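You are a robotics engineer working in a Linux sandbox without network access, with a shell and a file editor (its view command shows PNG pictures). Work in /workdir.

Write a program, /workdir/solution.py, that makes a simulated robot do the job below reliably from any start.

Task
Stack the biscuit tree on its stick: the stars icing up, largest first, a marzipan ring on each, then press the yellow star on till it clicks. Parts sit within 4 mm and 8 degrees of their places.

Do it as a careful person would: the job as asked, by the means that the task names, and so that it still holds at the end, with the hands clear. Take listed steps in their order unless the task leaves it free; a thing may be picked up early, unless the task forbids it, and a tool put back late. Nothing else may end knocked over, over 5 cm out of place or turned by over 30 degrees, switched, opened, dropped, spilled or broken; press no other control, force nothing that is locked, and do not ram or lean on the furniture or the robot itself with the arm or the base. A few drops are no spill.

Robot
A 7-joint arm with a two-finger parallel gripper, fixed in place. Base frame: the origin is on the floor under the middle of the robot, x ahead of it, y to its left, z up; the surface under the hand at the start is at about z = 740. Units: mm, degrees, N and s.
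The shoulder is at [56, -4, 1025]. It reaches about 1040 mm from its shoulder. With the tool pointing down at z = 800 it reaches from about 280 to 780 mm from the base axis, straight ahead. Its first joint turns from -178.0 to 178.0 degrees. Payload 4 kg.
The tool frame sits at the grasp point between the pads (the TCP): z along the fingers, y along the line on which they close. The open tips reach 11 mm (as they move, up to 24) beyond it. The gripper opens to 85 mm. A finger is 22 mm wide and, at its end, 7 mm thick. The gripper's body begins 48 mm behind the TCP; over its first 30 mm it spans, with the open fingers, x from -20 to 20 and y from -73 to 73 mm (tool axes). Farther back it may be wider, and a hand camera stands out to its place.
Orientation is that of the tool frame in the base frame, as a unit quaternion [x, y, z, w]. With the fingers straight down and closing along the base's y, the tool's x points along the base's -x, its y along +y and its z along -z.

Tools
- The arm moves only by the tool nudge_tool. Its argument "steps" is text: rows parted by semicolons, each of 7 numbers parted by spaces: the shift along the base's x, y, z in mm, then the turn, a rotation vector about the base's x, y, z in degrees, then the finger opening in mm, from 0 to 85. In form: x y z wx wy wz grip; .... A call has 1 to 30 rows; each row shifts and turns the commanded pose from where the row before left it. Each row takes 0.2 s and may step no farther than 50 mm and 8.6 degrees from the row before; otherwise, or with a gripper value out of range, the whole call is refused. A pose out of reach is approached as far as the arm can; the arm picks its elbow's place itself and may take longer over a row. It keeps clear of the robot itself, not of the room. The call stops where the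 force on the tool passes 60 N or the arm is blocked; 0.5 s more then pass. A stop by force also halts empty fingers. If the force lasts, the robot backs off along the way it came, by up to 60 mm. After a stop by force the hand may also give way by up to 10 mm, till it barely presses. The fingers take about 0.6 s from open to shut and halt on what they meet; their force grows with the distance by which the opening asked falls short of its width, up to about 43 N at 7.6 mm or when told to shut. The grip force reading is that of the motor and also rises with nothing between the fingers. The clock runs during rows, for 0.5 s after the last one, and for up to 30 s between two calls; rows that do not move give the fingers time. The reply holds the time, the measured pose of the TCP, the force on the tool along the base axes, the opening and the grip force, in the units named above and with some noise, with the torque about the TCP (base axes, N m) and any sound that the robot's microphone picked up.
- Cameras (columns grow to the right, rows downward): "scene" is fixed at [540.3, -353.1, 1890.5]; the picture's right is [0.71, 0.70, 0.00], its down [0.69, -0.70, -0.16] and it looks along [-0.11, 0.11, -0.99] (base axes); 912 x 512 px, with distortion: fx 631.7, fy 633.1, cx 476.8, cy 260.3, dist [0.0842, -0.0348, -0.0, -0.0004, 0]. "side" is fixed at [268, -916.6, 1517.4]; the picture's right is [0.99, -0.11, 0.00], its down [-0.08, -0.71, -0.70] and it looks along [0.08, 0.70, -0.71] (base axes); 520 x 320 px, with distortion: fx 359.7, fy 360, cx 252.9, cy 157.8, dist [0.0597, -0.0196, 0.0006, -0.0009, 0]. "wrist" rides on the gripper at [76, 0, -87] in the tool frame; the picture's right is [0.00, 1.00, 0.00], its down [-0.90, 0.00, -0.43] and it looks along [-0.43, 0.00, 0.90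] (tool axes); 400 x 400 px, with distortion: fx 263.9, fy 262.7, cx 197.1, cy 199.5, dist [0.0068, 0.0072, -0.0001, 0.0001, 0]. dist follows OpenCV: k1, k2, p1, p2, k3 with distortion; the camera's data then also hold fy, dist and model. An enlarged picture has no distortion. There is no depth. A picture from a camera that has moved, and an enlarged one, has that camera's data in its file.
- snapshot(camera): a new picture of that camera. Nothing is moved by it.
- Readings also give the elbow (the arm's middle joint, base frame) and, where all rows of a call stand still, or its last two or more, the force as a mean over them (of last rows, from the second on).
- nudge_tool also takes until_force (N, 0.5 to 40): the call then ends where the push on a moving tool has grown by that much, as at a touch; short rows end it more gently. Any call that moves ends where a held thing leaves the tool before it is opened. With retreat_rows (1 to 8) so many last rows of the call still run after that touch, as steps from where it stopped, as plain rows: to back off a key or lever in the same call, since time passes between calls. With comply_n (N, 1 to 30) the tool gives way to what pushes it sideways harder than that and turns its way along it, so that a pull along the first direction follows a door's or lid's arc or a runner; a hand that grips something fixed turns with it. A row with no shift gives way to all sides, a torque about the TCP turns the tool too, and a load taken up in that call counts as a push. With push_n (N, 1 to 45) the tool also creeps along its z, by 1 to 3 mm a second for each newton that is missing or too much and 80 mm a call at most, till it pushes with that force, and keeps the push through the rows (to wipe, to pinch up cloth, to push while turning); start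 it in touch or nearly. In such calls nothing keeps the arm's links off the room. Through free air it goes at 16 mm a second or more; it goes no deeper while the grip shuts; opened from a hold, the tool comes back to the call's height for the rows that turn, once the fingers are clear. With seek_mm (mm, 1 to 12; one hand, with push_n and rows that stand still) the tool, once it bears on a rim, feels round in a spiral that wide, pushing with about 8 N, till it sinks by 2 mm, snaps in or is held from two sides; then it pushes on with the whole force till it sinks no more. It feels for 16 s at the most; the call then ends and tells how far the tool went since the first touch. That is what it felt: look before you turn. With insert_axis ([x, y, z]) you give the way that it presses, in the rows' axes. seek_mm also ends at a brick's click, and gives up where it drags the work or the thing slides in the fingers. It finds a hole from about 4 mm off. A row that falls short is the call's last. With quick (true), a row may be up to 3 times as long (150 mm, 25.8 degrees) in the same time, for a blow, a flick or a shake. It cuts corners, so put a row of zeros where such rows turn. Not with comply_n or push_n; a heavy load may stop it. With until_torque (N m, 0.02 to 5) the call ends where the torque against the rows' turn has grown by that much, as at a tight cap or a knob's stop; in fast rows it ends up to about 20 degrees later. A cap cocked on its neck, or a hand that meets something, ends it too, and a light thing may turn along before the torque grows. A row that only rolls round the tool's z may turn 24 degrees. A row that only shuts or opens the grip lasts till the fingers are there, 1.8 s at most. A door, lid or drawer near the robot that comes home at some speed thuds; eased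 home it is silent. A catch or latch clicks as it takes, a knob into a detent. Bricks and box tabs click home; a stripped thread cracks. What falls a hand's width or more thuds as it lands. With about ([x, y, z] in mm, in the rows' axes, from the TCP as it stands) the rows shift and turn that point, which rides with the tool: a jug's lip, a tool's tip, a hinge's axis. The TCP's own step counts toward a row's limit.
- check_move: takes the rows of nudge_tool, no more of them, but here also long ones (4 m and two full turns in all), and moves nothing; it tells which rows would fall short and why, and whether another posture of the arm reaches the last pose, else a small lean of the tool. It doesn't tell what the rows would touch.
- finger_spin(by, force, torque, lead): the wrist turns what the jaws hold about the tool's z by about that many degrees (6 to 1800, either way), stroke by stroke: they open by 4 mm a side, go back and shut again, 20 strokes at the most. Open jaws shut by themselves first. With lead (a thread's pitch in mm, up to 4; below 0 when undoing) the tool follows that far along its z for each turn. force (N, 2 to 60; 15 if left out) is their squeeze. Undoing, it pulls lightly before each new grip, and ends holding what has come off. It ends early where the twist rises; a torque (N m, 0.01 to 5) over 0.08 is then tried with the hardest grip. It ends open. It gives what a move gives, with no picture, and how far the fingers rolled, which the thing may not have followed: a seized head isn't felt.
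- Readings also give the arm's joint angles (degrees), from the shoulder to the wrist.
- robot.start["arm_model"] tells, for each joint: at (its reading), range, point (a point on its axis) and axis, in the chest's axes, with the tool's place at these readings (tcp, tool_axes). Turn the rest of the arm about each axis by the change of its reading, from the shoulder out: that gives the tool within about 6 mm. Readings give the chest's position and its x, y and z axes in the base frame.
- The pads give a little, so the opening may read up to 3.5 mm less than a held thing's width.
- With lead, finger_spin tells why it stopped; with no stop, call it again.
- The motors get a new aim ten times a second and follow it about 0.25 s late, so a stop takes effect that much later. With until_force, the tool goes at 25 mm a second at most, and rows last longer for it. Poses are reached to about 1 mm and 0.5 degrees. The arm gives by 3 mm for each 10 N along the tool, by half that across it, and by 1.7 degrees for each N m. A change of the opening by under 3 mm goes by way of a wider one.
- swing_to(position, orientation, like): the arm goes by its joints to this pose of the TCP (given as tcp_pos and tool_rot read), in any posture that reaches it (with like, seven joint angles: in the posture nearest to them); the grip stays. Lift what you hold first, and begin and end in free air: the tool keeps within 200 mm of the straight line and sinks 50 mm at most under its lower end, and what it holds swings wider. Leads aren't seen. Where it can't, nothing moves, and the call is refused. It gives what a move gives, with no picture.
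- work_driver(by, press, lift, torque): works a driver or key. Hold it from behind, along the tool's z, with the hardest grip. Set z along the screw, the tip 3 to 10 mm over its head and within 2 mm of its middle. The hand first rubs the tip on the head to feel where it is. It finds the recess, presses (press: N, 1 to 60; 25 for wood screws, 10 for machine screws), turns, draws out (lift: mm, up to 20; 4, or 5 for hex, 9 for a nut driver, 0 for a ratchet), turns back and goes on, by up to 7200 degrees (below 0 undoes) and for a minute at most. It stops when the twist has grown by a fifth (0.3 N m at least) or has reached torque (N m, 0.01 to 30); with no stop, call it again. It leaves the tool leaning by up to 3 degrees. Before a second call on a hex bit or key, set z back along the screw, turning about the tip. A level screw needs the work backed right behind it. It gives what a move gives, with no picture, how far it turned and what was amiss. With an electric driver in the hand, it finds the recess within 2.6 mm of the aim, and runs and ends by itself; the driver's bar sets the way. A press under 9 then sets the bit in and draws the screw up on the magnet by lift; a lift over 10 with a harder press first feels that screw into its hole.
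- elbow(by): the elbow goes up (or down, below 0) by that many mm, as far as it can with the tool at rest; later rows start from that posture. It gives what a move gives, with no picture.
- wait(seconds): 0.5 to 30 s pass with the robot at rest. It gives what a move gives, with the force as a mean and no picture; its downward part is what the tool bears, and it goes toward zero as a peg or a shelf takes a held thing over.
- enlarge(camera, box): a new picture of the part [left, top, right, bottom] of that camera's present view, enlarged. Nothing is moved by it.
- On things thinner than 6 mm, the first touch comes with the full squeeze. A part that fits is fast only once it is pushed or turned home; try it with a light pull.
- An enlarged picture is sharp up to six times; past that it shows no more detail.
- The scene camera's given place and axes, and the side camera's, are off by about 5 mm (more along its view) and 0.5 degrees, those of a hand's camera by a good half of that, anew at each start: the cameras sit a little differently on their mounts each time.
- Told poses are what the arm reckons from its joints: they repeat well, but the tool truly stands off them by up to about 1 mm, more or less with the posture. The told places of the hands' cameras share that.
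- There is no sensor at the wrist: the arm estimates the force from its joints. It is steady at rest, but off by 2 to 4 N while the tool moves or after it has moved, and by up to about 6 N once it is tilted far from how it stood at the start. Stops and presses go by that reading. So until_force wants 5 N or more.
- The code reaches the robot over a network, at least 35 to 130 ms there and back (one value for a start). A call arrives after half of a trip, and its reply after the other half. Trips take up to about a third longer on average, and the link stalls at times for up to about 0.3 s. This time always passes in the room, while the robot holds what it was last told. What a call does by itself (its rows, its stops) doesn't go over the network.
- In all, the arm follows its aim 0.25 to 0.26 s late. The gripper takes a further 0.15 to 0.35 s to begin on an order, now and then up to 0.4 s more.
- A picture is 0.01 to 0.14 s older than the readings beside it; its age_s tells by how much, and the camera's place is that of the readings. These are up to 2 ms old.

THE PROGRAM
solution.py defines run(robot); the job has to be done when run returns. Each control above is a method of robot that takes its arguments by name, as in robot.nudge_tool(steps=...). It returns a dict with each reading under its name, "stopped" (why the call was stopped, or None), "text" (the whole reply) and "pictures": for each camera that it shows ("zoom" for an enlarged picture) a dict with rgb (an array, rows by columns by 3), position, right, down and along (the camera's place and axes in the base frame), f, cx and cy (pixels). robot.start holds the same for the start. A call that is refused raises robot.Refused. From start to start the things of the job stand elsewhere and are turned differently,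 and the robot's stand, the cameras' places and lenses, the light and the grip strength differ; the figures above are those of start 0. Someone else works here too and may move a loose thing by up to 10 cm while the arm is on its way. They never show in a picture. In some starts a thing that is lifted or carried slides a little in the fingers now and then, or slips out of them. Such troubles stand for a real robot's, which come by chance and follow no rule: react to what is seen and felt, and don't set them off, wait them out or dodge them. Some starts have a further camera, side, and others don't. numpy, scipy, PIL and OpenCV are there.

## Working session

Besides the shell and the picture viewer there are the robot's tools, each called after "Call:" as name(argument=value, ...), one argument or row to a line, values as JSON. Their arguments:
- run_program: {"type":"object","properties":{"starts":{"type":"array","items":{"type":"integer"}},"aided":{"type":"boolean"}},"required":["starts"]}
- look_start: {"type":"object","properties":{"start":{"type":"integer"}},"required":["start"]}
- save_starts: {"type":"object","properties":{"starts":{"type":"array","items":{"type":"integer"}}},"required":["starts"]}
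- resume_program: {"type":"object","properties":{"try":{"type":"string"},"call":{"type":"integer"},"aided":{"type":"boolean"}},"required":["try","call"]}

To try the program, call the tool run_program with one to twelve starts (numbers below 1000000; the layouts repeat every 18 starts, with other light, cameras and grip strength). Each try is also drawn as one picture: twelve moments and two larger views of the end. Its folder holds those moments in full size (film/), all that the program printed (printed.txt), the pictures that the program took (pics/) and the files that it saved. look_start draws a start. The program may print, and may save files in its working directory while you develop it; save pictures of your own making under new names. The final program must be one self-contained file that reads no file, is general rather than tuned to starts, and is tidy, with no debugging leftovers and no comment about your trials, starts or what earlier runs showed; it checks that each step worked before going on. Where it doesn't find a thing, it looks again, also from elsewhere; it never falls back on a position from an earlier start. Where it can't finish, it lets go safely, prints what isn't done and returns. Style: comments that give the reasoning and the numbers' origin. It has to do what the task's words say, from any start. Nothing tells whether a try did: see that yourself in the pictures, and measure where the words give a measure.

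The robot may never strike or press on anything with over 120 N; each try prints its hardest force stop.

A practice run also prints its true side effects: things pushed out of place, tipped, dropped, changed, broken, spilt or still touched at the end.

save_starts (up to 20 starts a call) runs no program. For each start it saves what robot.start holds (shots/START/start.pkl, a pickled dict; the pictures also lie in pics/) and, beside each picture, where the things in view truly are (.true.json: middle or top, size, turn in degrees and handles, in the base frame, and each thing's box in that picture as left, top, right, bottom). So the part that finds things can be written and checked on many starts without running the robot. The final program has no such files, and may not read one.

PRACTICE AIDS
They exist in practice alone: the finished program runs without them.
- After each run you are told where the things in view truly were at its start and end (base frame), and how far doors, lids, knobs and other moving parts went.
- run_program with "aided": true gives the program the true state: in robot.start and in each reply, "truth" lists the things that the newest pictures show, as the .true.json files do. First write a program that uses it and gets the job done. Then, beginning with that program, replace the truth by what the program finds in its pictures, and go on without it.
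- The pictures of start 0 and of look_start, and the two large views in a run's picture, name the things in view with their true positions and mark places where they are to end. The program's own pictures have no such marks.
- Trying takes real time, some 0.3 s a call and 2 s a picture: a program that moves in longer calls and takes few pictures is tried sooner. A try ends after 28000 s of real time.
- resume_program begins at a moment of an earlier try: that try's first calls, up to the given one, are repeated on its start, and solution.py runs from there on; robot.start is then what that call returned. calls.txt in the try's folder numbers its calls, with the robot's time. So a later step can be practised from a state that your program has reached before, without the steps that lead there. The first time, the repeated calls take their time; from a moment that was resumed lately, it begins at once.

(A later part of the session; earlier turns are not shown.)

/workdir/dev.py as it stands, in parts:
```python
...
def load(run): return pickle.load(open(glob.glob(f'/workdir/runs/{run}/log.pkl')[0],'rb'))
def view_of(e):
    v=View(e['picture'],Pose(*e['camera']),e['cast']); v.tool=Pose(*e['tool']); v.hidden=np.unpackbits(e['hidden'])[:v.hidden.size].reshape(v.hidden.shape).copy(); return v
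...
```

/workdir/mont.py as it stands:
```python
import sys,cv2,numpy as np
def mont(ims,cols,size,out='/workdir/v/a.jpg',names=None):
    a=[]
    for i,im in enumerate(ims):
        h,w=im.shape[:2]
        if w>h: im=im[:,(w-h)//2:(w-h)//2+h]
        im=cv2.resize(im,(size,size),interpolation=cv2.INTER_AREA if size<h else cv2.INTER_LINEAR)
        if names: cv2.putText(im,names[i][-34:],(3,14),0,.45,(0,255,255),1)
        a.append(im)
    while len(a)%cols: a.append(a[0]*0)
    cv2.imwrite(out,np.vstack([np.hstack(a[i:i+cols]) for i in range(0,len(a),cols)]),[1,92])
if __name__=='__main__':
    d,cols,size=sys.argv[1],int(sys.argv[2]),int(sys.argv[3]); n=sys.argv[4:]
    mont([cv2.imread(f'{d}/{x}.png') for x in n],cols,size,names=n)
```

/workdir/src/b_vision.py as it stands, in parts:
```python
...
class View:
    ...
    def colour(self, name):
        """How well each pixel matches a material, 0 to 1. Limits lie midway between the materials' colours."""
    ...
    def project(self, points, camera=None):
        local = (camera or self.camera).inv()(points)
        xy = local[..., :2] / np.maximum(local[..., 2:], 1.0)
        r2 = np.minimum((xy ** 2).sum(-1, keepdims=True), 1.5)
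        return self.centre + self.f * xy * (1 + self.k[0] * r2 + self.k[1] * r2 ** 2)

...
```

```bash
cd /workdir && sed -n 28,84p src/d_planning.py; cat src/e_hand.py
```

```text
def strain(*tools):
    """A cost that is 0 for easy postures, 3 at the edge of a joint's range, and endless beyond it."""
    q = np.array([joints_for(tool) for tool in tools])
    slack = np.delete(np.minimum(q - JOINT_LOW, JOINT_HIGH - q).min(0), 2)
    return np.inf if slack.min() < 0 or np.ptp(q[:, 6]) > 120 else 3 * np.exp(-slack / 8).sum()


def travel(q, other):
    return np.abs(q - other).max() / 180


def leaning(azimuth, lean):
    """The fingers point down and, by the lean, towards the azimuth. A positive lean lowers the camera."""
    return rz(azimuth) @ ry(180 - lean)


def looking_at(point, R, distance, right=0.0, down=0.0):
    """The tool's pose that has a point so far ahead of the camera, and by these shares of that off its axis."""
    return Pose(R, point - R @ (CAMERA_P + distance * CAMERA_R @ [right, down, 1]))


def arm_pieces(tool, elbow, opening=FULL_OPEN):
    """The whole arm, roughly: links of 55 mm radius, and the hand."""
    joints = [SHOULDER - 280 * UP, SHOULDER, np.array(elbow), tool([0, 0, -HAND])]
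    links = [np.vstack([ball(a, 55), ball(b, 55)]) for a, b in zip(joints, joints[1:])]
    return links + [tool(piece) for piece in finger_pieces(opening) + body_pieces()]


def filled(piece, spacing):
    """The corners of a convex piece, and points about so far apart along all lines between them."""
    points = np.vstack([np.linspace(a, b, int(norm(b - a) / spacing) + 2) for a, b in combinations(piece, 2)])
    return np.vstack([piece, points[np.unique(np.round(points / spacing), axis=0, return_index=True)[1]]])


@lru_cache(None)
def hand_solids(opening):
    """Each piece of the hand as points in the tool frame, with the gap that it is to keep to what lies under it."""
    pads, fingers = pad_pieces(opening), finger_pieces(opening)[2:]
    return [(filled(piece, spacing), gap) for pieces, spacing, gap in ((pads, 6, 0), (fingers, 10, 3), (body_pieces(), 18, 8))
            for piece in pieces]


def hand_points(opening):
    solids = hand_solids(round(opening))
    return np.vstack([points for points, _ in solids]), np.concatenate([[gap] * len(points) for points, gap in solids])


# ---------------------------------------------------------------------------------------------- the room
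class Room:
    """What is known to be on the counter. Nothing overhangs, so it is a height for every place."""

    def __init__(self):
        self.tip = None                          # the stick's
        self.boards, self.things, self.clutter = [], [], np.zeros((0, 3))
        self.stacked, self.missing = 0, None     # how many parts are on, and one that is being searched for



# ---------------------------------------------------------------------------------------------- the hand
class Mishap(Exception):
    """A step that didn't work, but may on another try."""


def tool_of(picture):
    """The hand camera's told place gives the tool's pose with more digits than the readings do."""
    return told_camera(picture) @ Pose(CAMERA_R, CAMERA_P).inv()


class Hand:
    """Moves and pictures. Rows are steps from the commanded pose, so that pose is kept here as the aim."""

    def __init__(self, robot):
        self.robot, self.reading = robot, robot.start
        self.aim, self.opening = self.measured(), FULL_OPEN
        self.mount, self.cast = Pose(CAMERA_R, CAMERA_P), (0, 0)
        self.lens = robot.start["pictures"]["wrist"]
        self.offset = tool_of(self.lens).p - self.aim.p

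    def measured(self):
        return Pose(Rotation.from_quat(self.reading["tool_rot"]).as_matrix(), self.reading["tcp_pos"])

    def follow(self, path, **options):
        """Go through the poses, one a row. Returns whether the arm got to the end."""
        for first in range(0, len(path), 30):
            poses = [self.aim] + path[first:first + 30]
            rows = [[*(b.p - a.p), *turn_of(b.R @ a.R.T), self.opening] for a, b in zip(poses, poses[1:])]
            steps = ";".join(" ".join(f"{value:.3f}" for value in row) for row in rows)
            self.reading = self.robot.nudge_tool(steps=steps, **options)
            if self.reading["stopped"] or "out of reach" in self.reading["text"]:
                self.aim = self.measured()
                return False
            self.aim = poses[-1]
        return True

    def through(self, poses, step=24.0, **options):
        """Go in straight lines through the poses, by at most step mm and 7 degrees a row."""
        path = []
        for a, b in zip([self.aim] + poses, poses):
            shift, turning = b.p - a.p, turn_of(b.R @ a.R.T)
            count = int(np.ceil(max(norm(shift) / step, norm(turning) / 7) - 1e-3))
            path += [Pose(turn(turning * k / count) @ a.R, a.p + shift * k / count) for k in range(1, count + 1)]
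        return self.follow(path, **options)

    def move(self, *poses, **options):
        if not self.through(list(poses), **options):
            raise Mishap(f"a move was cut short ({self.reading['stopped'] or 'out of reach'})")

    def swing(self, goal):
        self.reading = self.robot.swing_to(position=goal.p.tolist(), like=joints_for(goal).tolist(),
                                           orientation=Rotation.from_matrix(goal.R).as_quat().tolist())
        self.aim = self.measured() if self.reading["stopped"] else goal
        if self.reading["stopped"]:
            raise Mishap(f"a swing was cut short ({self.reading['stopped']})")

    def grip(self, opening):
        """Set the opening and wait till the fingers rest, for they may start late. Returns their force."""
        self.opening = float(np.clip(opening, 0, FULL_OPEN))
        self.follow([self.aim])
        for _ in range(5):
            before = self.reading
            self.follow([self.aim])
            if abs(self.reading["grip_width"] - before["grip_width"]) < 0.5:
                break
        return (before["grasp_force"] + self.reading["grasp_force"]) / 2

    def holds(self):
        """Empty fingers at rest read 0.2 N at most, unless they are shut on each other."""
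        return self.reading["grasp_force"] > 0.4 and self.reading["grip_width"] > 5

    def look(self, points=None):
        """A view from the hand camera: the whole picture, or enlarged around these points."""
        if points is None:
            picture = self.robot.snapshot(camera="wrist")["pictures"]["wrist"]
        else:
            box = View(self.lens, self.aim @ self.mount).box(points)
            picture = self.robot.enlarge(camera="wrist", box=box)["pictures"]["zoom"]
        # The camera's told place stands off the readings by up to 1 mm, which changes slowly with the posture.
        self.offset += (tool_of(picture).p - self.measured().p - self.offset) / 3
        tool = tool_of(picture).moved(-self.offset)
        view = View(picture, tool @ self.mount, self.cast)
        view.tool = tool
        view.hide([tool(piece) for piece in finger_pieces(self.reading["grip_width"])])
        return view
```

```bash
cd /workdir && sed -n 1,300p src/f_job.py
```

```text
# ---------------------------------------------------------------------------------------------- the job
# How far short of a part's width the fingers are told to close, try by try, and the least force that will do.
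# Marzipan keeps a dent from 7 N on, and closing fingers overshoot by 5 N; a biscuit would crack in a hard grip.
SQUEEZE = {"ring": ((1.6, 2.0, 2.4, 2.8, 3.3), 1.2), "star": ((5, 6.5), 8), "topper": ((TOPPER_PLATE,), 8)}
SWING_HEIGHT = COUNTER + STICK_TOP + 80         # a swing may sink by 50 mm, and the fingertips hang 24 mm lower

# The hand's heading (from outward) and lean, the tip's distance, and how far right and down it is in the picture.
CALIBRATION_VIEWS = ((-50, 25, 300, 0, 0), (-50, 30, 160, 0, 0), (-100, 15, 160, 0.5, -0.2), (-100, 15, 160, -0.5, -0.2),
                     (180, 10, 160, 0, -0.5), (100, 15, 160, 0.5, -0.2), (100, 15, 160, -0.5, -0.2),
                     (50, 30, 160, 0, 0), (50, 0, 300, 0, 0))


class Job:
    def __init__(self, robot):
        self.robot, self.hand, self.room = robot, Hand(robot), Room()
        picture = robot.start["pictures"]["scene"]
        self.scene, self.scene_cast = View(picture, told_camera(picture)), (0, 0)
        self.aligned = False                     # whether the scene camera sees the stick's tip where it is known to be
        self.hold = None                         # the tool's pose in the frame of the part that it carries
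        self.clicked = False

    # ------------------------------------------------------------------ getting about
    def rise(self):
        """Go up clear of the stick, drawing in where the arm would be too short for that."""
        goal = self.hand.aim.moved(UP * max(0, SWING_HEIGHT - self.hand.aim.p[2]))
        while joints_for(goal)[3] < JOINT_LOW[3]:
            goal = goal.moved(-10 * unit((goal.p - SHOULDER) * [1, 1, 0]))
        self.hand.through([goal], step=40)

    def swing(self, goals):
        """Swing to the first of these poses that the arm finds a way to."""
        self.rise()
        for goal in goals:
            try:
                return self.hand.swing(goal)
            except self.robot.Refused:
                continue
        raise Mishap("the arm finds no way there")

    def go(self, goal, part=None):
        """Take the hand, and the part in it, over everything to a pose."""
        held = self.hold.inv()(lathe([(part.size / 2, -part.height / 2), (0, -part.height / 2)], 12)) if part else np.zeros((0, 3))
        self.hand.move(*self.room.route(self.hand.aim, goal, self.hand.reading["grip_width"], held))

    def look_down_at(self, point, turned=0):
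        """Bring the camera over a place, as steeply as the arm allows; turned asks for another side."""
        now, options = joints_for(self.hand.aim), []
        outward = unit((point - SHOULDER) * [1, 1, 0])
        for slant in (0, 10, -10, 20, 30):
            for azimuth in range(0, 360, 20):
                R = turn(np.cross(outward, UP) * slant) @ leaning(azimuth, -25.5)
                goal = looking_at(point, R, 0)
                goal = looking_at(point, R, (SWING_HEIGHT - goal.p[2]) / np.cos(np.radians(slant)))
                wanted = np.r_[now[:6], wrap(turned) if turned else now[6] / 2]
                options.append((strain(goal) + abs(slant) / 8 + travel(joints_for(goal), wanted), goal))
        self.swing([goal for cost, goal in sorted(options, key=lambda option: option[0])[:12] if cost < np.inf])

    # ------------------------------------------------------------------ surveying
    def overview(self, points=None):
        """The scene camera's picture, or its part around these points enlarged, less what the arm hides."""
        if points is None:
            picture = self.robot.snapshot(camera="scene")["pictures"]["scene"]
        else:
            picture = self.robot.enlarge(camera="scene", box=self.scene.box(points))["pictures"]["zoom"]
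        view = View(picture, self.scene.camera, self.scene_cast)
        view.hide(arm_pieces(self.hand.measured(), self.hand.reading["elbow"], self.hand.reading["grip_width"]))
        return view

    def hides(self, tool, points, opening=FULL_OPEN):
        """The share of these points that the arm would hide from the scene camera."""
        q = joints_for(tool)
        elbow = SHOULDER + UPPER_ARM * (rz(q[0]) @ ry(q[1]))[:, 2]
        return self.scene.lookup(self.scene.paint(arm_pieces(tool, elbow, opening)), self.scene.project(points)).mean()

    def park(self, around):
        """Put the arm where it hides least of the counter around a place, and of the place itself."""
        grid, options = level_grid(around, 480, 20).reshape(-1, 3), []
        grid = grid[(norm(grid - around) < 480) & (grid[:, :2] @ unit(around[:2]) > 250)]
        for side in range(-75, 76, 25):
            heading = bearing(around) + side
            goal = Pose(leaning(heading + 180, 0), rz(heading) @ [400, 0, SWING_HEIGHT + 40])
            options.append((self.hides(goal, grid) + self.hides(goal, ball(around + 90 * UP, 100)) + abs(side) / 3000, goal))
        self.swing([goal for _, goal in sorted(options, key=lambda option: option[0])])

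    def follow_stand(self):
        self.room.follow_stand(self.overview(ball(self.room.stand(), BASE_RADIUS + 120)), 0.6)

    def find_stand(self):
        """Where the stand roughly is: from the scene camera, else from the hand camera on a sweep."""
        for heading in (None, 0, -45, 45, -90, 90):
            if heading is not None:
                self.look_down_at(rz(heading) @ [560, 0, COUNTER])
            for look in (self.overview, self.hand.look):
                stand = find_stand(look())
                if stand is not None:
                    return stand
        raise Mishap("the stand is nowhere to be seen")

    def calibrate(self, stand):
        """Find the hand camera's true mount, and the stick's tip, from views of that tip from all round."""
        hand, nominal = self.hand, Pose(CAMERA_R, CAMERA_P)
        rough, stick, sights = stand + STICK_TOP * UP, stick_shape(45), []
        self.room.tip = rough

        def misses(x):
            # The mount is off by about 3 mm and 0.3 degrees. Anew in each view, the arm is off by 0.4 mm
            # and the outline is swollen by half a pixel.
            mount, each = nominal @ Pose(turn(x[3:6]), x[:3]), x[9:].reshape(-1, 4)
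            errors = [x[:3] / 3, x[3:6] / 0.35, x[6:9] / [15, 15, 0.6], (each / [0.4, 0.4, 0.4, 0.5]).ravel()]
            for (view, edges), own in zip(sights, each):
                uv = view.project(stick[0][1][0] + rough + x[6:9] + own[:3], view.tool @ mount)
                errors.append((off_outline(uv, edges) - own[3]) * np.sqrt(30 / len(edges)))
            return np.concatenate(errors)

        outward = bearing(stand - SHOULDER)
        for side, lean, *place in CALIBRATION_VIEWS:
            goals = [looking_at(self.room.tip, leaning(outward + side, lean - less), *place) for less in (0, 10, 20)]
            goal = min(goals, key=lambda goal: strain(goal) > 2)
            if strain(goal) == np.inf:
                continue
            self.go(goal)
            view = hand.look(ball(self.room.tip - 8 * UP, 28))
            found, edges = find_tip(view, self.room.tip, spread(5, 0.4), 45)
            if found:
                sights.append((view, edges))
                x = least_squares(misses, np.zeros(9 + 4 * len(sights)), loss="soft_l1", f_scale=2).x
                hand.mount, self.room.tip = nominal @ Pose(turn(x[3:6]), x[:3]), rough + x[6:9]
        if len(sights) < 5:
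            raise Mishap("the stick's tip can't be made out")

    def survey(self):
        self.park(self.room.stand())
        self.take_stock(self.overview())

    def take_stock(self, view):
        for board in find_boards(view, self.room.stand()):
            if all(norm(board.p - known.p) > 15 for known in self.room.boards):
                self.room.boards = [known for known in self.room.boards if norm(board.p - known.p) > 150] + [board]
        self.room.note(view)
        self.room.clutter = find_clutter(view, self.room.stand())

    def stand_from_above(self, near):
        """The Fit of the stand's base in the scene camera's picture, with the arm out of the way."""
        self.park(near)
        self.scene_cast = np.add(self.scene_cast, self.overview().grey_cast(near))
        view = self.overview(ball(near, BASE_RADIUS + 120))
        return fit(view, BASE_SHAPE, Pose(p=near), spread([60, 60, 8], 0.1), 110, slack=8)

    def align_scene(self, base):
        """Shift and tip the scene camera so that it sees the stand's base and tip just where the hand found them."""
        room = self.room
        self.scene.camera = self.scene.camera.moved(room.stand() - base.p)
        found, _ = find_tip(self.overview(ball(room.tip, 50)), room.tip, spread([4, 4, 0.1], 0.1), 60)
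        if found and found.match > 0.6 and norm(found.pose.p - room.tip) < 6:
            middle = room.stand() + BASE_HEIGHT * UP
            R = tipping(found.pose.p - middle, UP)
            self.scene.camera, self.aligned = Pose(R, middle - R @ middle) @ self.scene.camera, True

    def prepare(self):
        stand = self.find_stand()
        before = self.stand_from_above(stand)
        self.look_down_at(stand)
        view = self.hand.look()
        self.hand.cast = np.add(self.hand.cast, view.grey_cast(stand))
        close = find_stand(view)
        self.calibrate(stand if close is None else close)
        after = self.stand_from_above(stand)
        if norm((after.pose.p - before.pose.p)[:2]) > 2:
            raise Mishap("the stand was moved while it was measured")
        if after.match > 0.5:
            self.align_scene(after.pose)
        self.take_stock(self.overview())

    def inspect(self, thing):
        """Look at a thing from above. Returns its Fit, or None if it isn't there or isn't what it seemed."""
        room = self.room
        self.look_down_at(thing.p, 100 * thing.failures)
        view = self.hand.look()
        room.boards = [fit_board(view, board, 6)[0] for board in room.boards]
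        room.note(view)
        if thing not in room.things:
            return None
        view = self.hand.look(ball(thing.p, thing.part.size / 2 + 24))
        result = measure(view, thing, room)
        if result is None:
            thing.failures += 1
            return None
        thing.part, found = result
        thing.checked, thing.strength = True, 1.0
        pose, cov = self.settled(thing.part, found, view)
        thing.p, thing.top = pose.p, 2 * pose.p[2] - lowest(thing.part, pose)
        return Fit(pose, cov, found.match)

    def likeliest(self, part):
        """The known thing that is most likely this part and has given least trouble."""
        def doubt(thing):
            if thing.part.kind != part.kind or thing.checked and thing.part.size != part.size:
                return np.inf
            return (abs(thing.part.size - part.size) / 11 + thing.failures / (1 + thing.checked) + 2 * (1 - thing.strength)
                    + 0.7 * thing.awkward + norm(thing.p - self.room.tip) / 1000)
        thing = min(self.room.things, key=doubt, default=None)
        return thing, doubt(thing) if thing else np.inf

    def find(self, part):
        """The part as (Thing, Fit). Where it isn't known, survey anew, then sweep the counter with the hand camera."""
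        outward = bearing(self.room.tip)
        sweep = [rz(outward + side) @ [radius, 0, COUNTER]
                 for radius, sides in ((450, (-60, -20, 20, 60)), (780, (50, 25, 0, -25, -50))) for side in sides]
        for patience, place in enumerate([None] + sweep + [None]):
            for _ in range(12):
                thing, doubt = self.likeliest(part)
                if doubt > 2 + patience / 2:
                    break
                found = self.inspect(thing)
                if found and thing.part.size == part.size:
                    self.room.missing = None
                    return thing, found
            self.room.missing = part
            if place is None:
                self.survey()
            else:
                self.look_down_at(place)
                self.room.note(self.hand.look())
        raise Mishap("it is nowhere to be seen")

    # ------------------------------------------------------------------ taking a part
    def settled(self, part, found, view):
        """A picture tells distance worst. So slide a part along the line of sight till it rests on something."""
        pose, cov = found.pose, found.cov + spread([2, 2, 1.5], 2)
        axis = pose.R[:, 2] * np.sign(pose.R[2, 2])
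        if angle_between(axis, UP) < 4:
            pose, cov = Pose(tipping(axis, UP) @ pose.R, pose.p), spread([1.2, 1.2, 0.7], [1, 1, 4])
        for floor in self.room.floors(view, pose.p) + [COUNTER, COUNTER + BOARD[2]]:
            if abs(lowest(part, pose) - floor) < 7:
                return resting(view, part, pose.R, pose.p, floor), cov
        return pose, cov + spread([0, 0, 6], 0)

    def squeeze(self, part, width):
        """Close on the part. Short strokes of the fingers overshoot most, so each try starts from well apart."""
        hand, (shortfalls, least) = self.hand, SQUEEZE[part.kind]
        for short in shortfalls:
            if hand.grip(width - short) > least and abs(hand.reading["grip_width"] + 1 - width) < 4.5:
                return
            hand.grip(width + FINGER_ROOM)
        raise Mishap("the fingers didn't close on it properly")

    def reach_for(self, thing, found):
        """Plan a grasp, go over it and measure the part again from there. Returns the Grasp and the part's pose."""
        hand, part = self.hand, thing.part
        pose, cov, _ = found
        for _ in range(3):
            plan = plan_grasp(self.room, thing, pose)
            if part == RING and not thing.awkward and (plan is None or plan[0].cost > 20):
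                thing.awkward = True             # it gets easier as its neighbours go and the tree grows
                return None
            if plan is None:
                raise Mishap("the hand has no room to take it")
            grasp, pose = plan
            planned = pose @ grasp.hold
            hand.opening = FULL_OPEN             # wide open, the fingers are out of the camera's way
            # As near as is safe, but high enough not to see a star edge-on.
            height = next((height for height in (45, 75) if part.kind != "star"
                           or abs(unit(planned(CAMERA_P) + height * UP - pose.p) @ pose.R[:, 2]) > 0.35), 105)
            self.go(planned.moved(110 * UP))
            hand.move(planned.moved(height * UP))
            view = hand.look(ball(pose.p, part.size / 2 + 14))
            self.room.hide_before(view, thing)
            found = best_of(refit(view, part, pose, cov, search) for search in (0, 10))
            pose, shift = found.pose, found.pose.p - pose.p
            if found.match < 0.5 or shift @ np.linalg.solve(cov[:3, :3], shift) > 5 ** 2:
                raise Mishap("it is no longer where it was")
            change = planned.inv() @ pose @ grasp.hold
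            if norm(change.p) < 5 and norm(turn_of(change.R)) < 4:
                return grasp, pose
        raise Mishap("it doesn't lie still")

    def take(self, thing, grasp, pose):
        hand, tool = self.hand, pose @ grasp.hold
        hand.grip(grasp.width + FINGER_ROOM)
        tool = tool.moved(UP * max(0, COUNTER + 0.8 - tool(np.vstack(pad_pieces(grasp.width)))[:, 2].min()))
        hand.move(tool.moved(25 * approach(tool)), tool, step=12, until_force=8)
        self.squeeze(thing.part, grasp.width)
        self.hold = pose.inv() @ hand.measured()
        self.room.things = [other for other in self.room.things if other is not thing and not other.part.overturned]
        hand.move(tool.moved(6 * approach(tool)), tool.moved(45 * UP), step=10)

    # ------------------------------------------------------------------ putting it on
    def sight(self, part):
        """Measure anew how the part sits in the fingers. Returns the picture, which also shows the stick's tip."""
        hand = self.hand
        if not hand.holds():
            raise Mishap("it slipped out of the fingers")
        middle = (hand.aim @ self.hold.inv()).p
        near = [ball(self.room.tip - 8 * UP, 14)] if norm(self.room.tip - middle) < 80 else []
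        view = hand.look(np.vstack([ball(middle, part.size / 2 + 8)] + near))
        guess = view.tool @ self.hold.inv()
        # The pads square a part; it can only slide down them and swing between them. Of the yellow star they
        # show too little to tell a small swing, but they hold it hard.
```

```bash
cd /workdir && sed -n 300,570p src/f_job.py; cat devwrap.py build.sh x3.py; cat t17.py; cat lib0.py
```

```text
        # show too little to tell a small swing, but they hold it hard.
        swings = spread(0, 0.3 if part == TOPPER else [1.5, 3, 1.5], view.tool.R)
        best = refit(view, part, guess, spread([1, 1, 2.5], 0) + swings, 0, slack=3.5)
        for swing in (0, -15, 15, -30, 30, -50, 50, -75, 75):
            if best.match > (0.5 if part == TOPPER else 0.7):
                break
            swung = view.tool @ Pose(ry(swing), (np.eye(3) - ry(swing)) @ [5, 0, 15]) @ self.hold.inv()
            cov = spread([6, 1.5, 6], [3, 12, 3], view.tool.R) if swing else spread([2, 2, 8], 0) + swings
            found = refit(view, part, swung, cov, 12)
            best = found if found.match > best.match + 0.05 else best
        if best.match < 0.45:
            raise Mishap("it can't be made out in the fingers")
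        self.hold = best.pose.inv() @ view.tool
        view.hide([best.pose(piece) for piece in shape_of(part)[-1][1]])
        return view

    def held(self):
        """Where the middle of the part in the fingers is."""
        return (self.hand.measured() @ self.hold.inv()).p

    def lead(self):
        """The arm stops up to 1 mm beside its aim, and keeps 0.6 of that through the next short move."""
        return 0.6 * np.clip(self.hand.aim.p - self.hand.measured().p, -1.5, 1.5) * [1, 1, 0]

    def level_hold(self, p):
        """The tool's pose that has the held part level, with its middle at p and its heading as it is."""
        R = self.hand.aim.R @ self.hold.R.T
        return Pose(tipping(R[:, 2], UP) @ R, p) @ self.hold

    def check_hold(self, part):
        if not can_seat(self.room, part, self.hold, self.hand.reading["grip_width"]):
            raise Mishap("it is held so that it can't go down the stick")

    def carry(self, part, high):
        """Bring the part level to high, turned so that the arm can lower it and the scene camera sees it."""
        now, width = joints_for(self.hand.aim), self.hand.reading["grip_width"]
        rim, options = high + lathe([(part.size / 2 + 3, 0)]), []
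        for cost, yaw, joints in placings(self.room, self.hold, width, self.room.seat(part), high):
            tool = Pose(rz(yaw), high) @ self.hold
            options.append((cost + travel(now, joints) + 6 * ramp(self.hides(tool, rim, width), 0.4, 0.9), tool))
        if not options:
            raise Mishap("the arm can't put it there the way it is held")
        self.go(min(options, key=lambda option: option[0])[1], part)

    def over_tip(self, part):
        """Hold the part over the stick, high enough to see both. Returns where its middle is as it meets the tip."""
        hand, room = self.hand, self.room
        self.follow_stand()
        for _ in range(5):
            self.check_hold(part)
            hover = room.tip + UP * (part.height / 2 + 0.35 * part.size + 6)
            self.carry(part, hover)
            # Measured in one picture, the part and the tip share the errors of the camera and the arm.
            found, _ = find_tip(self.sight(part), room.tip, spread(0.8, 0.1), min(40, room.bare()))
            if found and norm(found.pose.p - room.tip) < 2:
                tip = found.pose.p
            else:
                self.follow_stand()
                tip = room.tip
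            if norm(turn_of(self.level_hold(hover).R @ hand.aim.R.T)) < 8 and norm((tip - hover)[:2]) < 4:
                return tip + UP * part.height / 2
        raise Mishap("it doesn't keep still over the stick")

    def aim_from_above(self, part, aim):
        """What the hand camera judges worst, the held part's distance, the scene camera sees to 0.3 mm."""
        if not self.aligned or part == TOPPER:   # the fingers hide the yellow star, and its socket guides it
            return aim
        seen = self.hand.measured() @ self.hold.inv()
        view = self.overview(ball(seen.p, 62))
        found = refit(view, part, seen, spread([2, 2, 0.2], 0.5), 0, slack=3)
        shown = view.shows(view.project(seen(lathe([(0.4 * part.size, 0)])))).mean()
        better = np.r_[(self.room.tip + seen.p - found.pose.p)[:2], aim[2]]
        return better if found.match > 0.65 and shown > 0.35 and norm(better - aim) < 3.5 else aim

    def sinks(self, part, goal):
        """Lower the part to a place. Returns whether it went freely; if not, it gives in the fingers.

        It does so long before the arm feels anything, so this is checked with the camera."""
        before = self.hold
        free = self.hand.through([self.level_hold(goal)], step=5, until_force=7)
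        self.sight(part)
        change = before @ self.hold.inv()
        return free and change.p[2] < 0.8 and angle_between(change.R[:, 2], UP) < 7

    def enter(self, part):
        """Put the part's hole over the stick's tip. The hole has 0.8 mm of play, about what the arm lags."""
        hand = self.hand
        for farther in (0, 0, -1, 1, -2, 2):     # after two misses the aim goes nearer and farther by turns
            start = self.over_tip(part)
            hand.move(self.level_hold(start + 11 * UP), self.level_hold(start + 6 * UP), step=9)
            self.sight(part)
            self.check_hold(part)
            start = self.aim_from_above(part, start) + farther * unit((start - hand.aim(CAMERA_P)) * [1, 1, 0])
            for height in (2.5, -1):
                hand.move(self.level_hold(start + self.lead() + height * UP))
            if self.sinks(part, start + self.lead() - 5.5 * UP):         # 2.5 mm past the tip's cone
                return
            hand.move(hand.aim.moved(20 * UP), step=6)
        raise Mishap("it doesn't go on the stick")

    def ease_down(self, part, end):
        """A star that is held by its edge tilts where it rubs, and would jam and crack. So go by checked stages."""
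        axis, stride, setbacks = (self.held() + self.lead())[:2], 6, 0
        while self.held()[2] - stride > end + 4:
            self.check_hold(part)
            free = self.sinks(part, [*axis, self.held()[2] - stride])
            stride, setbacks = min(2 * stride, 20) if free else 3, setbacks + (not free)
            if setbacks > 6:
                raise Mishap("it doesn't go down the stick")
            off = self.held()[:2] - axis
            axis = axis + unit(off) * max(0, norm(off) - 0.7)            # a threaded star shows where the stick is
        self.hand.through([self.level_hold([*axis, end])], step=5, until_force=7)

    def thread(self, part):
        hand = self.hand
        self.enter(part)
        end = self.room.seat(part)[2] + 1 + overhang(part, self.hold, hand.reading["grip_width"])
        if part in LARGE_STARS:
            self.ease_down(part, end)
        else:                                    # held by its middle, a part is levelled by the stick
            hand.through([hand.aim.moved(UP * (end - self.held()[2]))], step=5, until_force=7)
        self.let_go()

    def press_on(self):
        hand = self.hand
        self.enter(TOPPER)
        home = hand.aim.moved(UP * (self.room.seat(TOPPER)[2] - self.held()[2]))
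        # The arm gives, so each millimetre that it is sent too deep adds 1.5 to 3 N.
        for depth in (0, 4, 8, 12):
            hand.through([home.moved(-depth * UP)], step=3)
            self.clicked = "snap" in hand.reading["text"] or "click" in hand.reading["text"]
            if self.clicked:
                hand.through([home.moved(-5 * UP)], step=3)
                hand.through([Pose(home.R, [*home.p[:2], hand.measured().p[2]])], step=3)
                return self.let_go()
        raise Mishap("it didn't click")

    def let_go(self):
        self.hand.grip(self.hand.reading["grip_width"] + FINGER_ROOM)
        self.hold = None
        self.hand.through([self.hand.aim.moved(30 * approach(self.hand.aim))], step=10)

    def sees_seated(self, part):
        """Whether the camera, from where it is, sees the part on its seat: within 4 mm and 8 degrees, right way up."""
        seat = self.room.seat(part)
        view = self.hand.look(ball(seat, part.size / 2 + 12))
        if part != TOPPER:
            view.hide([self.room.tip + stick_shape(self.room.bare() - part.height)[0][1][0] * [1.3, 1.3, 1]])
        yaws = {"ring": [0], "star": range(0, 60, 10), "topper": range(0, 180, 20)}[part.kind]
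        best = best_of(refit(view, part, Pose(rz(yaw), seat), spread([1, 1, 2], [2, 2, 10]), 0) for yaw in yaws)
        return best.match > 0.55 and norm(best.pose.p - seat) < 4 and angle_between(best.pose.R[:, 2], UP) < 8

    def is_seated(self, part):
        """Look at the part's seat from up to two sides, measuring first where the stick now stands."""
        hand, room, tried = self.hand, self.room, []
        hand.opening = FULL_OPEN
        for _ in range(2):
            self.follow_stand()
            goals = {side: looking_at((room.seat(part) + room.tip) / 2, leaning(side, 20), 200 + room.bare() / 2)
                     for side in range(0, 360, 20) if all(abs(wrap(side - other)) > 70 for other in tried)}
            tried.append(min(goals, key=lambda side: strain(goals[side]) + room.risk(goals[side], FULL_OPEN)
                             + travel(joints_for(hand.aim), joints_for(goals[side]))))
            self.go(goals[tried[-1]])
            if self.sees_seated(part):
                return True
        return False

    # ------------------------------------------------------------------ when something goes wrong
    def layings(self, part):
        """The ways to lay the held part down, as (what it then is, its turn), the most nearly level first.

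        A star that is stood on its edge at up to 70 degrees still falls icing up: so an overturned one is righted."""
        for laid, flip in [(part._replace(overturned=False), rx(180))] * part.overturned + [(part, np.eye(3))]:
            steeper = unit(np.cross(flip @ self.hold.R[:, 2], -UP))
            for tilt in range(0, 71, 10):
                yield laid, turn(steeper * tilt) @ flip

    def set_down(self, part):
        """Lay the held part on a free place."""
        hand, room, width = self.hand, self.room, self.hand.reading["grip_width"]
        middle = self.held()
        if norm((middle - room.tip)[:2]) < part.size / 2:
            hand.move(hand.aim.moved(UP * max(0, room.tip[2] + part.height + 15 - middle[2])), step=8)
        for laid, R in self.layings(part):
            hold = Pose(R) @ self.hold
            height = 0.5 - min(lowest(part, Pose(R)), hold(np.vstack(pad_pieces(width)))[:, 2].min())
            for place in room.free_places(middle)[:80:8]:
                low = place + height * UP
                ways = placings(room, hold, width, low, low + 50 * UP)
                if ways:
                    _, yaw, _ = min(ways, key=lambda way: way[0] + travel(joints_for(hand.aim), way[2]))
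                    tool = Pose(rz(yaw), low) @ hold
                    self.go(tool.moved(50 * UP), part)
                    hand.through([tool], until_force=7)
                    room.things.append(Thing(laid, place + UP * part.height / 2, low[2] + height, 1.0))
                    room.things[-1].awkward = True
                    return self.let_go()
        raise Mishap("there is no place to lay it down")

    def free_hand(self, part):
        """Get the hand empty and clear of things. Returns whether a part that it carried is unaccounted for."""
        for _ in range(3):
            if self.hold is None or not self.hand.holds():
                break
            try:
                self.set_down(part)
                return False
            except Mishap as mishap:
                print(f"laying it down: {mishap}")
        lost = self.hold is not None
        self.let_go()
        return lost

    # ------------------------------------------------------------------ the whole
    def add(self, part):
        """One try at putting the next part on. Returns whether it is seen to be on."""
        thing, found = self.find(part)
        try:
            plan = self.reach_for(thing, found)
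            if plan is None:
                return False
            self.take(thing, *plan)
            if thing.part.overturned:
                self.set_down(thing.part)
                return False
            self.press_on() if part == TOPPER else self.thread(part)
            if self.sees_seated(part):
                return True
        except Mishap as mishap:
            print(f"{name_of(self.room.stacked)}: {mishap}")
            thing.failures += 1
            if not self.free_hand(thing.part):
                return False
        # A part that left the fingers over the stick has slid to its seat. Otherwise it lies somewhere new.
        if self.is_seated(part) and (part != TOPPER or self.clicked):
            return True
        self.room.missing = part
        self.survey()
        return False

    def build(self):
        for tries_left in (2, 1, 0):
            try:
                self.prepare()
                break
            except Mishap:
                if not tries_left:
                    raise
        for part in TREE:
            if not any(self.add(part) for _ in range(12)):
                raise Mishap("every try failed")
            self.room.stacked += 1


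def name_of(index):
    part = TREE[index]
    return {"star": f"the {part.size:.0f} mm star", "ring": f"ring {index // 2 + 1}", "topper": "the yellow star"}[part.kind]


def run(robot):
    job = Job(robot)
    try:
        job.build()
        print("The tree is stacked, and the yellow star has clicked on.")
    except (Mishap, robot.Refused) as reason:
        job.free_hand(TREE[job.room.stacked])
        print(f"Not on the tree: {', '.join(map(name_of, range(job.room.stacked, len(TREE))))}. Stopped because {reason}.")
    job.rise()


# ======== development wrapper (not part of the final file)
import pickle as _pk, traceback as _tb, time as _time
np.set_printoptions(precision=1, suppress=True, linewidth=220)
_D = dict(truth=None, views=[], n=0, out=open('dev.txt', 'w'), job=None)
def _p(*a):
    j = _D['job']; print('%5.0f #%d' % (j.hand.reading['time'] if j else 0, _D['n']), *a, file=_D['out'], flush=True)
class _Robot:
    def __init__(s, r): s.r = r; s.start = r.start; s.Refused = r.Refused
    def __getattr__(s, name):
        def f(**kw):
            _D['n'] += 1
            try: r = getattr(s.r, name)(**kw)
            except s.r.Refused as e: _p('REFUSED', name, e); raise
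            if r.get('pictures'): _D['truth'] = r.get('truth')
            if 'tcp_pos' in r:
                x = [l for l in r['text'].split('\n') if l.split(':')[0] not in ('time','tcp_pos','tool_rot','force','moment','grip_width','grasp_force','joint angles','elbow','chest position','chest axes',"joints allow a turn about the tool's z of") and 'mean' not in l]
                _p('   .', name[:5], r['tcp_pos'], 'F', r['force'], 'g', r['grip_width'], r['grasp_force'], np.round(r['joint angles']).astype(int), '!!' * bool(x), *x)
            return r
        return f
_vi = View.__init__
def _vinit(s, picture, camera, cast=(0, 0)):
    _vi(s, picture, camera, cast); s._a = (picture, camera, cast); s._fits = []; s._truth = _D['truth']
View.__init__ = _vinit
_fit = fit
def fit(view, shape, guess, cov, search, slack=2.5):
    f = _fit(view, shape, guess, cov, search, slack); view._fits.append((shape, guess, cov, search, slack, f)); return f
_refit = refit
def refit(view, *a, **k):
    f = _refit(view, *a, **k); view._fits[-1] = view._fits[-1][:-1] + (f,); return f
def _keep(cls, name):
    g = getattr(cls, name)
    def f(s, *a, **k):
        v = g(s, *a, **k); v._name = '%d_%s_%d' % (len(_D['views']), _tb.extract_stack()[-2].name, _D['job'].room.stacked); _D['views'].append(v)
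        for o in _D['views'][-6:-5]:
            if 'calib' not in o._name: o.colours = {}; o.rgb = o.redness = o.yellowness = None
        return v
    setattr(cls, name, f)
_keep(Hand, 'look'); _keep(Job, 'overview')
def _tell(v):
    o = [v._name]
    for col in dict.fromkeys(x[0][0][0] for x in v._fits):
        fs = [x for x in v._fits if x[0][0][0] == col]; sh, g, _, _, _, f = max(fs, key=lambda x: x[-1].match)
        o.append('%s n%d m%.2f p%s d%s tilt%.1f' % (col, len(fs), f.match, f.pose.p, f.pose.p - g.p, angle_between(UP, f.pose.R[:, 2] * np.sign(f.pose.R[2, 2]))))
        T = [t for t in v._truth or [] if t['name'][:4] == dict(green='star', cream='marz', yellow='suga', wood='tree', baked='star', red='tree')[col]]
        if T:
            c = [np.array(t['centre']) + [0, 0, 93 * (col == 'wood') - 94 * (col == 'red')] for t in T]; i = np.argmin(norm(np.array(c) - f.pose.p)); o.append('ERR%s t%d' % (f.pose.p - c[i], T[i]['tilt']))
    return ' '.join(o)
def _trace(name, after):
    g = getattr(Job, name)
    def f(s, *a, **k):
        try: r = g(s, *a, **k)
        except Mishap as e: _p('MISHAP', name, e, '|', _tell(_D['views'][-1])); raise
        _p(name, after(s, r, *a)); return r
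    setattr(Job, name, f)
_last = lambda s, r, *a: _tell(_D['views'][-1])
for _n in ('inspect', 'reach_for', 'take', 'sight', 'over_tip'): _trace(_n, _last)
_trace('sees_seated', lambda s, r, *a: '%s %s' % (r, _tell(_D['views'][-1])))
_trace('calibrate', lambda s, r, *a: '%s %s tip %s\n%s' % (s.hand.mount.p - CAMERA_P, turn_of(CAMERA_R.T @ s.hand.mount.R).round(2).tolist(), s.room.tip, '\n'.join(_tell(v) for v in _D['views'] if 'calib' in v._name)))
_trace('take_stock', lambda s, r, *a: '%d boards %d clutter ' % (len(s.room.boards), len(s.room.clutter)) + ' '.join('%s%d%s%.1f' % (t.part.kind[0], t.part.size, t.p[:2].astype(int), t.strength) for t in s.room.things))
for _n in ('free_hand', 'set_down', 'add'):
    if hasattr(Job, _n): _trace(_n, lambda s, r, *a: r)
_pg = plan_grasp
def plan_grasp(room, thing, pose, *a):
    r = _pg(room, thing, pose, *a)
    _p('plan', thing.part.kind, thing.part.size, r and 'cost %.1f lean %.0f width %.0f q%s' % (r[0].cost, angle_between(-UP, r[0].hold.R[:, 2]) * -np.sign(r[0].hold.R[2, 0]), r[0].width, joints_for(r[1] @ r[0].hold).round()))
    return r
_ji = Job.__init__
def _jinit(s, robot): _ji(s, robot); _D['job'] = s
Job.__init__ = _jinit
_run = run
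def run(robot):
    t0 = _time.time(); c0 = _time.process_time()
    global print
    _print = print; print = lambda *a, **k: _print(*a, **k) if k else _p('PRINT', *a)
    try: _run(_Robot(robot))
    except Exception: _p(_tb.format_exc()); _print(_tb.format_exc()[-700:])
    P = lambda p: (p.R, p.p)
    _pk.dump([dict(name=v._name, picture=v._a[0], camera=P(v.camera), cast=v._a[2], tool=P(getattr(v, 'tool', Pose())), hidden=np.packbits(v.hidden), truth=v._truth,
                   fits=[(sh, P(g), c, se, sl, P(f.pose), f.match) for sh, g, c, se, sl, f in v._fits]) for v in _D['views']], open('log.pkl', 'wb'))
    _print('stacked', _D['job'].room.stacked, 'real %.0f cpu %.0f' % (_time.time() - t0, _time.process_time() - c0))
def _B(s): a = unit((s.held() - s.hand.aim(CAMERA_P)) * [1, 1, 0]); return np.array([a, np.cross(UP, a), UP])
_f2 = lambda x: '[' + ' '.join('%.2f' % v for v in x) + ']'
_trace('aim_from_above', lambda s, r, part, aim: '%s%d corr%s wristtip%s %s' % (part.kind, part.size, _f2(_B(s) @ (r - aim)), _f2(_B(s) @ (aim - s.room.tip - UP * part.height / 2)), _tell(_D['views'][-1])))
_trace('align_scene', lambda s, r, b: '%s %s %s' % (s.aligned, s.room.stand() - b.p, _tell(_D['views'][-1])))
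_trace('stand_from_above', _last)
_trace('follow_stand', lambda s, r: '%s %s' % (s.room.tip, _tell(_D['views'][-1])))
_sk = Job.sinks
def _sinks(s, part, goal):
    b = s.hold; r = _sk(s, part, goal); c = b @ s.hold.inv(); R = (s.hand.measured() @ b.inv()).R
    _p('sinks', r, part.kind + '%d' % part.size, 'z %.1f' % (goal[2] - s.room.tip[2] - part.height / 2), 'slid', _f2(_B(s) @ R @ c.p), 'tilt %.1f' % angle_between(c.R[:, 2], UP)); return r
Job.sinks = _sinks
_fo = Hand.follow
def _follow(s, path, **k):
    r = _fo(s, path, **k)
    if r and _D['job'].hold is not None: _p('      lag', _f2(s.aim.p - s.measured().p), _tb.extract_stack()[-4].name, _tb.extract_stack()[-3].name)
    return r
Hand.follow = _follow
#!/bin/sh
# build.sh [dev]
cat /workdir/src/[a-z]_*.py > /workdir/solution.py
[ "$1" = dev ] && cat /workdir/devwrap.py >> /workdir/solution.py
[ -n "$2" ] && cat /workdir/$2 >> /workdir/solution.py
python3 -m py_compile /workdir/solution.py && wc -l /workdir/solution.py
python3 /workdir/undefined.py

def _run(R):
    j=Job(R); h=j.hand; j.prepare(); out=open('g.txt','w'); j.room.stacked=0
    for a,b in ((35,22.4),(31,22.4),(25,22.4),(28,22.4),(35,23.0),(35,21.9),(45,22.4)):
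        try:
            plan=None
            while plan is None:
                thing,found=j.find(RING); plan=j.reach_for(thing,found)
        except Mishap as e: print(e,file=out); continue
        grasp,pose=plan; tool=pose@grasp.hold; h.grip(35); h.move(tool,step=12); j.room.things.remove(thing); thing.failures=9; j.room.things.append(thing)
        def g(o,n=1):
            t=h.reading['time']; h.opening=o; ok=h.follow([h.aim]*n); r=h.reading; return '%.1f/%.1f(%.1f)'%(r['grip_width'],r['grasp_force'],r['time']-t)+'L'*(not ok), r['time']-t
        o=[]
        for k in range(12):
            if a<35: g(a)
            s=g(b)[0]
            if k>7: s2,dt=g(b,3); s+='>'+s2 if dt>1.35 else ''
            o.append(s); g(max(a,35))
        print(a,b,' '.join(o),file=out,flush=True)
        h.move(tool.moved(45*UP))
# replay the fits of a run with the present shapes, mount optionally replaced
from dev import *
L=load(sys.argv[1]); m=Pose(CAMERA_R,CAMERA_P)@Pose(turn([-.04,-.12,-.03]),[1.38,1.17,1.86])
for e in L:
  for col in ('green','cream'):
    fs=[x for x in e['fits'] if x[0][0][0]==col]
    if not fs or 'sight' in e['name']: continue
    f=max(fs,key=lambda x:x[-1]); v=view_of(e); old=v.camera; v.camera=v.tool@m
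    part=RING if col=='cream' else nearest_star(2*max(p[:,0].max() for p in f[0][1][1]))
    g=v.camera@old.inv()@Pose(*f[5]); r=fit(v,shape_of(part),g,spread(20,[2,2,5]),0); p=r.pose
    t=min(e['truth'],key=lambda t:norm(np.array(t['centre'])-p.p)); ray=unit(p.p-v.camera.p); d=p.p-t['centre']
    print(e['name'],part.size,'m%.2f>%.2f'%(f[-1],r.match),'along %.1f'%(d@ray),(d-ray*(d@ray)).round(1),end=' | ' if 'seated' not in e['name'] else '\n')
import numpy as np, cv2, pickle, time
from scipy.spatial.transform import Rotation as Rot
class Arm:
    def __init__(s, robot):
        s.r=robot; s.last=robot.start
        s.p=np.array(s.last['tcp_pos'],float); s.R=Rot.from_quat(s.last['tool_rot']).as_matrix(); s.g=85
        s.log=[]
    def go(s,p=None,R=None,g=None,v=40,w=8,hold=0,**kw):
        p=s.p if p is None else np.array(p,float); R=s.R if R is None else R; g=s.g if g is None else g
        d=p-s.p; rv=Rot.from_matrix(R@s.R.T).as_rotvec(degrees=True)
        n=int(max(1,np.ceil(np.linalg.norm(d)/v),np.ceil(np.linalg.norm(rv)/w)))
        rows=[' '.join('%.3f'%x for x in [*(d/n),*(rv/n),g])]*n+['0 0 0 0 0 0 %.2f'%g]*hold
        for i in range(0,len(rows),30):
            s.last=s.r.nudge_tool(steps=';'.join(rows[i:i+30]),**kw)
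        s.p,s.R,s.g=p,R,g
        L=s.last
        print('go',np.round(p,1),g,'->',L['time'],L['tcp_pos'],np.round(Rot.from_matrix(Rot.from_quat(L['tool_rot']).as_matrix()@R.T).as_rotvec(degrees=True),2),L['force'],L['grip_width'],L['grasp_force'],L['stopped'],np.round(L['joint angles']),[l for l in L['text'].split('\n') if l.split(':')[0] not in ('time','tcp_pos','tool_rot','force','moment','grip_width','grasp_force','joint angles','elbow','chest position','chest axes',"joints allow a turn about the tool's z of")])
        return L
    def snap(s,cam,name):
        r=s.r.snapshot(camera=cam); s.log.append((name,r)); 
        cv2.imwrite(name+'.png',r['pictures'][cam]['rgb'][:,:,::-1]); return r
    def zoom(s,cam,box,name):
        r=s.r.enlarge(camera=cam,box=[int(x) for x in box]); s.log.append((name,r))
        cv2.imwrite(name+'.png',r['pictures']['zoom']['rgb'][:,:,::-1]); return r
    def zoomat(s,cam,P,mm,name):
        c=s.r.start['pictures'][cam]; u,z=proj(c,P); h=mm*c['f']/z
        H,W=c['rgb'].shape[:2]
        return s.zoom(cam,[max(0,u[0]-h),max(0,u[1]-h),min(W,u[0]+h),min(H,u[1]+h)],name)
def proj(c,P):
    M=np.array([c['right'],c['down'],c['along']]); q=M@(np.array(P)-c['position']); x=q[:2]/q[2]; r2=x@x
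    k=c.get('dist',[0,0]); x=x*(1+k[0]*r2+k[1]*r2*r2)
    return np.array([c['cx']+c['f']*x[0],c['cy']+c.get('fy',c['f'])*x[1]]),q[2]
def tool(az,tilt):
    return (Rot.from_euler('z',az,degrees=True)*Rot.from_euler('y',180-tilt,degrees=True)).as_matrix()
def Rz(a): return Rot.from_euler('z',a,degrees=True).as_matrix()
def Ry(a): return Rot.from_euler('y',a,degrees=True).as_matrix()
def wrap(a): return (a+180)%360-180
def ik(p,R):
    S=np.array([60,0,1024.8]);L1,L2,L3=420.8,314.3,309.5
    w=np.array(p)-L3*R[:,2]-S; d=np.linalg.norm(w)
    if d>L1+L2-1: return None
    j4=np.degrees(np.arccos((d*d-L1*L1-L2*L2)/(2*L1*L2)))
    j1=np.degrees(np.arctan2(w[1],w[0]))
    j2=np.degrees(np.arccos(w[2]/d)-np.arccos((d*d+L1*L1-L2*L2)/(2*d*L1)))
    M=(Rz(j1)@Ry(j2+j4)).T@R
    a,b,c=Rot.from_matrix(M).as_euler('ZYZ',degrees=True)
    return [j1,j2,0,j4,-a,b,wrap(180-c)]
def swing(a,p,R):
    q=ik(p,R)
    L=a.last=a.r.swing_to(position=[float(x) for x in p],orientation=Rot.from_matrix(R).as_quat().tolist(),like=[float(x) for x in q])
    a.p=np.array(p,float);a.R=R
    print('swing',np.round(p,1),np.round(q),'->',L['time'],L['tcp_pos'],L['joint angles'],L['stopped'])
def tip(g):
    return 11+np.sqrt(57.15**2-(g/2-4.9)**2)-np.sqrt(57.15**2-37.6**2)-1.0*(1-g/85)
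```

```bash
cd /workdir && cat dev.py ed.py show.sh; ls runs | tail -20; cat > t18.py <<'E'
from dev import *
L=load('016_start5'); e=L[148]; v=view_of(e); print(e['name'])
p=np.array([625,-47,750.]); uv=v.project(p).astype(int); print(uv)
sl=np.s_[uv[1]-40:uv[1]+40,uv[0]-40:uv[0]+40]
ims=[v.rgb[sl]]+[np.dstack([v.colour(c)[sl]*255]*3) for c in ('wood','cream','yellow','green','baked')]
cv2.imwrite('v/a.jpg',cv2.resize(np.vstack([np.hstack(ims[:3]),np.hstack(ims[3:])]),None,fx=4,fy=4,interpolation=cv2.INTER_NEAREST)[...,::-1])
print(v.rgb[uv[1]-5:uv[1]+6:5,uv[0]-5:uv[0]+6:5].round(), v.redness[uv[1]-5:uv[1]+6:5,uv[0]-5:uv[0]+6:5].round(2).tolist(), v.yellowness[uv[1]-5:uv[1]+6:5,uv[0]-5:uv[0]+6:5].round(2).tolist())
E
python3 t18.py
```

```text
import glob,pickle,json,sys,time
for f in sorted(glob.glob('/workdir/src/[a-z]_*.py')): exec(compile(open(f).read(),f,'exec'))
from mont import mont
np.set_printoptions(precision=2,suppress=True,linewidth=200)
def draw(view,shape,pose,k=2,im=None):
    if im is None: im=cv2.resize(view.rgb[:,:,::-1].astype('u1'),None,fx=k,fy=k)
    P,n,e,ok=find_edges(view,shape,pose,4); uv=view.project(P); m=np.abs(((e-uv)*n).sum(1))
    for u,o,d in zip(uv,ok,m): cv2.circle(im,tuple(int(x) for x in (u+.5)*k),2,(255,0,0) if o and d<max(1,.25*view.scale(pose.p)) else (255,0,255),-1)
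    return im
def load(run): return pickle.load(open(glob.glob(f'/workdir/runs/{run}/log.pkl')[0],'rb'))
def view_of(e):
    v=View(e['picture'],Pose(*e['camera']),e['cast']); v.tool=Pose(*e['tool']); v.hidden=np.unpackbits(e['hidden'])[:v.hidden.size].reshape(v.hidden.shape).copy(); return v
def overlay(e):
    v=view_of(e); im=cv2.resize(np.ascontiguousarray(e['picture']['rgb'][:,:,::-1]),None,fx=2,fy=2)
    cv2.drawContours(im,[c*2 for c in cv2.findContours(v.hidden,1,1)[0]],-1,(0,0,255),1)
    for col in dict.fromkeys(x[0][0][0] for x in e['fits']):
        f=max([x for x in e['fits'] if x[0][0][0]==col],key=lambda x:x[-1]); draw(v,f[0],Pose(*f[5]),im=im)
    return im
if __name__=='__main__':
    # python3 dev.py RUN cols size indices/substring...
    L=load(sys.argv[1]); sel=[e for i,e in enumerate(L) if any((a==str(i)) if a.isdigit() else (i in range(*map(int,a.split('-'))) if a[0].isdigit() else a in e['name']) for a in sys.argv[4:])]
    mont([overlay(e) for e in sel],int(sys.argv[2]),int(sys.argv[3]),names=[e['name'] for e in sel])
def sub(f,a,b):
    import glob
    f=glob.glob(f'/workdir/src/{f}_*.py')[0]; s=open(f).read(); assert s.count(a)==1,(f,s.count(a),a[:70]); open(f,'w').write(s.replace(a,b))
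def between(f,a,z,b):
    import glob
    f=glob.glob(f'/workdir/src/{f}_*.py')[0]; s=open(f).read(); assert s.count(a)==1,(f,s.count(a),a[:70]); i=s.index(a); j=s.index(z,i) if z else len(s); open(f,'w').write(s[:i]+b+s[j:])
#!/bin/sh
# show.sh RUN : the unusual events of a run
for f in /workdir/runs/$1/dev.txt; do echo "== $f"; grep -E 'MISHAP|REFUSED|!!|False|Traceback|Error|  File|set_down|free_hand| calibrate ' $f | grep -v " lag " | sed -E "s/\[[ 0-9-]{20,}\]//; s/  +/ /g; s/; the commanded pose is now the measured one//" | cut -c1-${2:-210}; done
011_start1
011_start12
011_start2
011_start3
012_start3
013_start3
014_start1
014_start3
014_start4
014_start5
014_start6
014_start7
015_start1
016_start1
016_start5
016_start6
016_start8
017_start1
018_start1
019_start8
148_survey_10
[408 332]
[[[124. 108.  72.]
  [190. 163.  99.]
  [169. 145.  93.]]

 [[183. 151.  88.]
  [ 57.  40.  14.]
  [191. 168. 108.]]

 [[186. 157.  94.]
  [182. 150.  88.]
  [191. 167. 107.]]] [[0.1899999976158142, 0.20000000298023224, 0.20000000298023224], [0.23000000417232513, 0.3700000047683716, 0.18000000715255737], [0.20999999344348907, 0.23000000417232513, 0.18000000715255737]] [[0.46000000834465027, 0.550000011920929, 0.5], [0.5899999737739563, 0.8399999737739563, 0.5], [0.5600000023841858, 0.5799999833106995, 0.5]][ WARN:0@0.556] global loadsave.cpp:1063 imwrite_ Unsupported depth image for selected encoder is fallbacked to CV_8U.
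```

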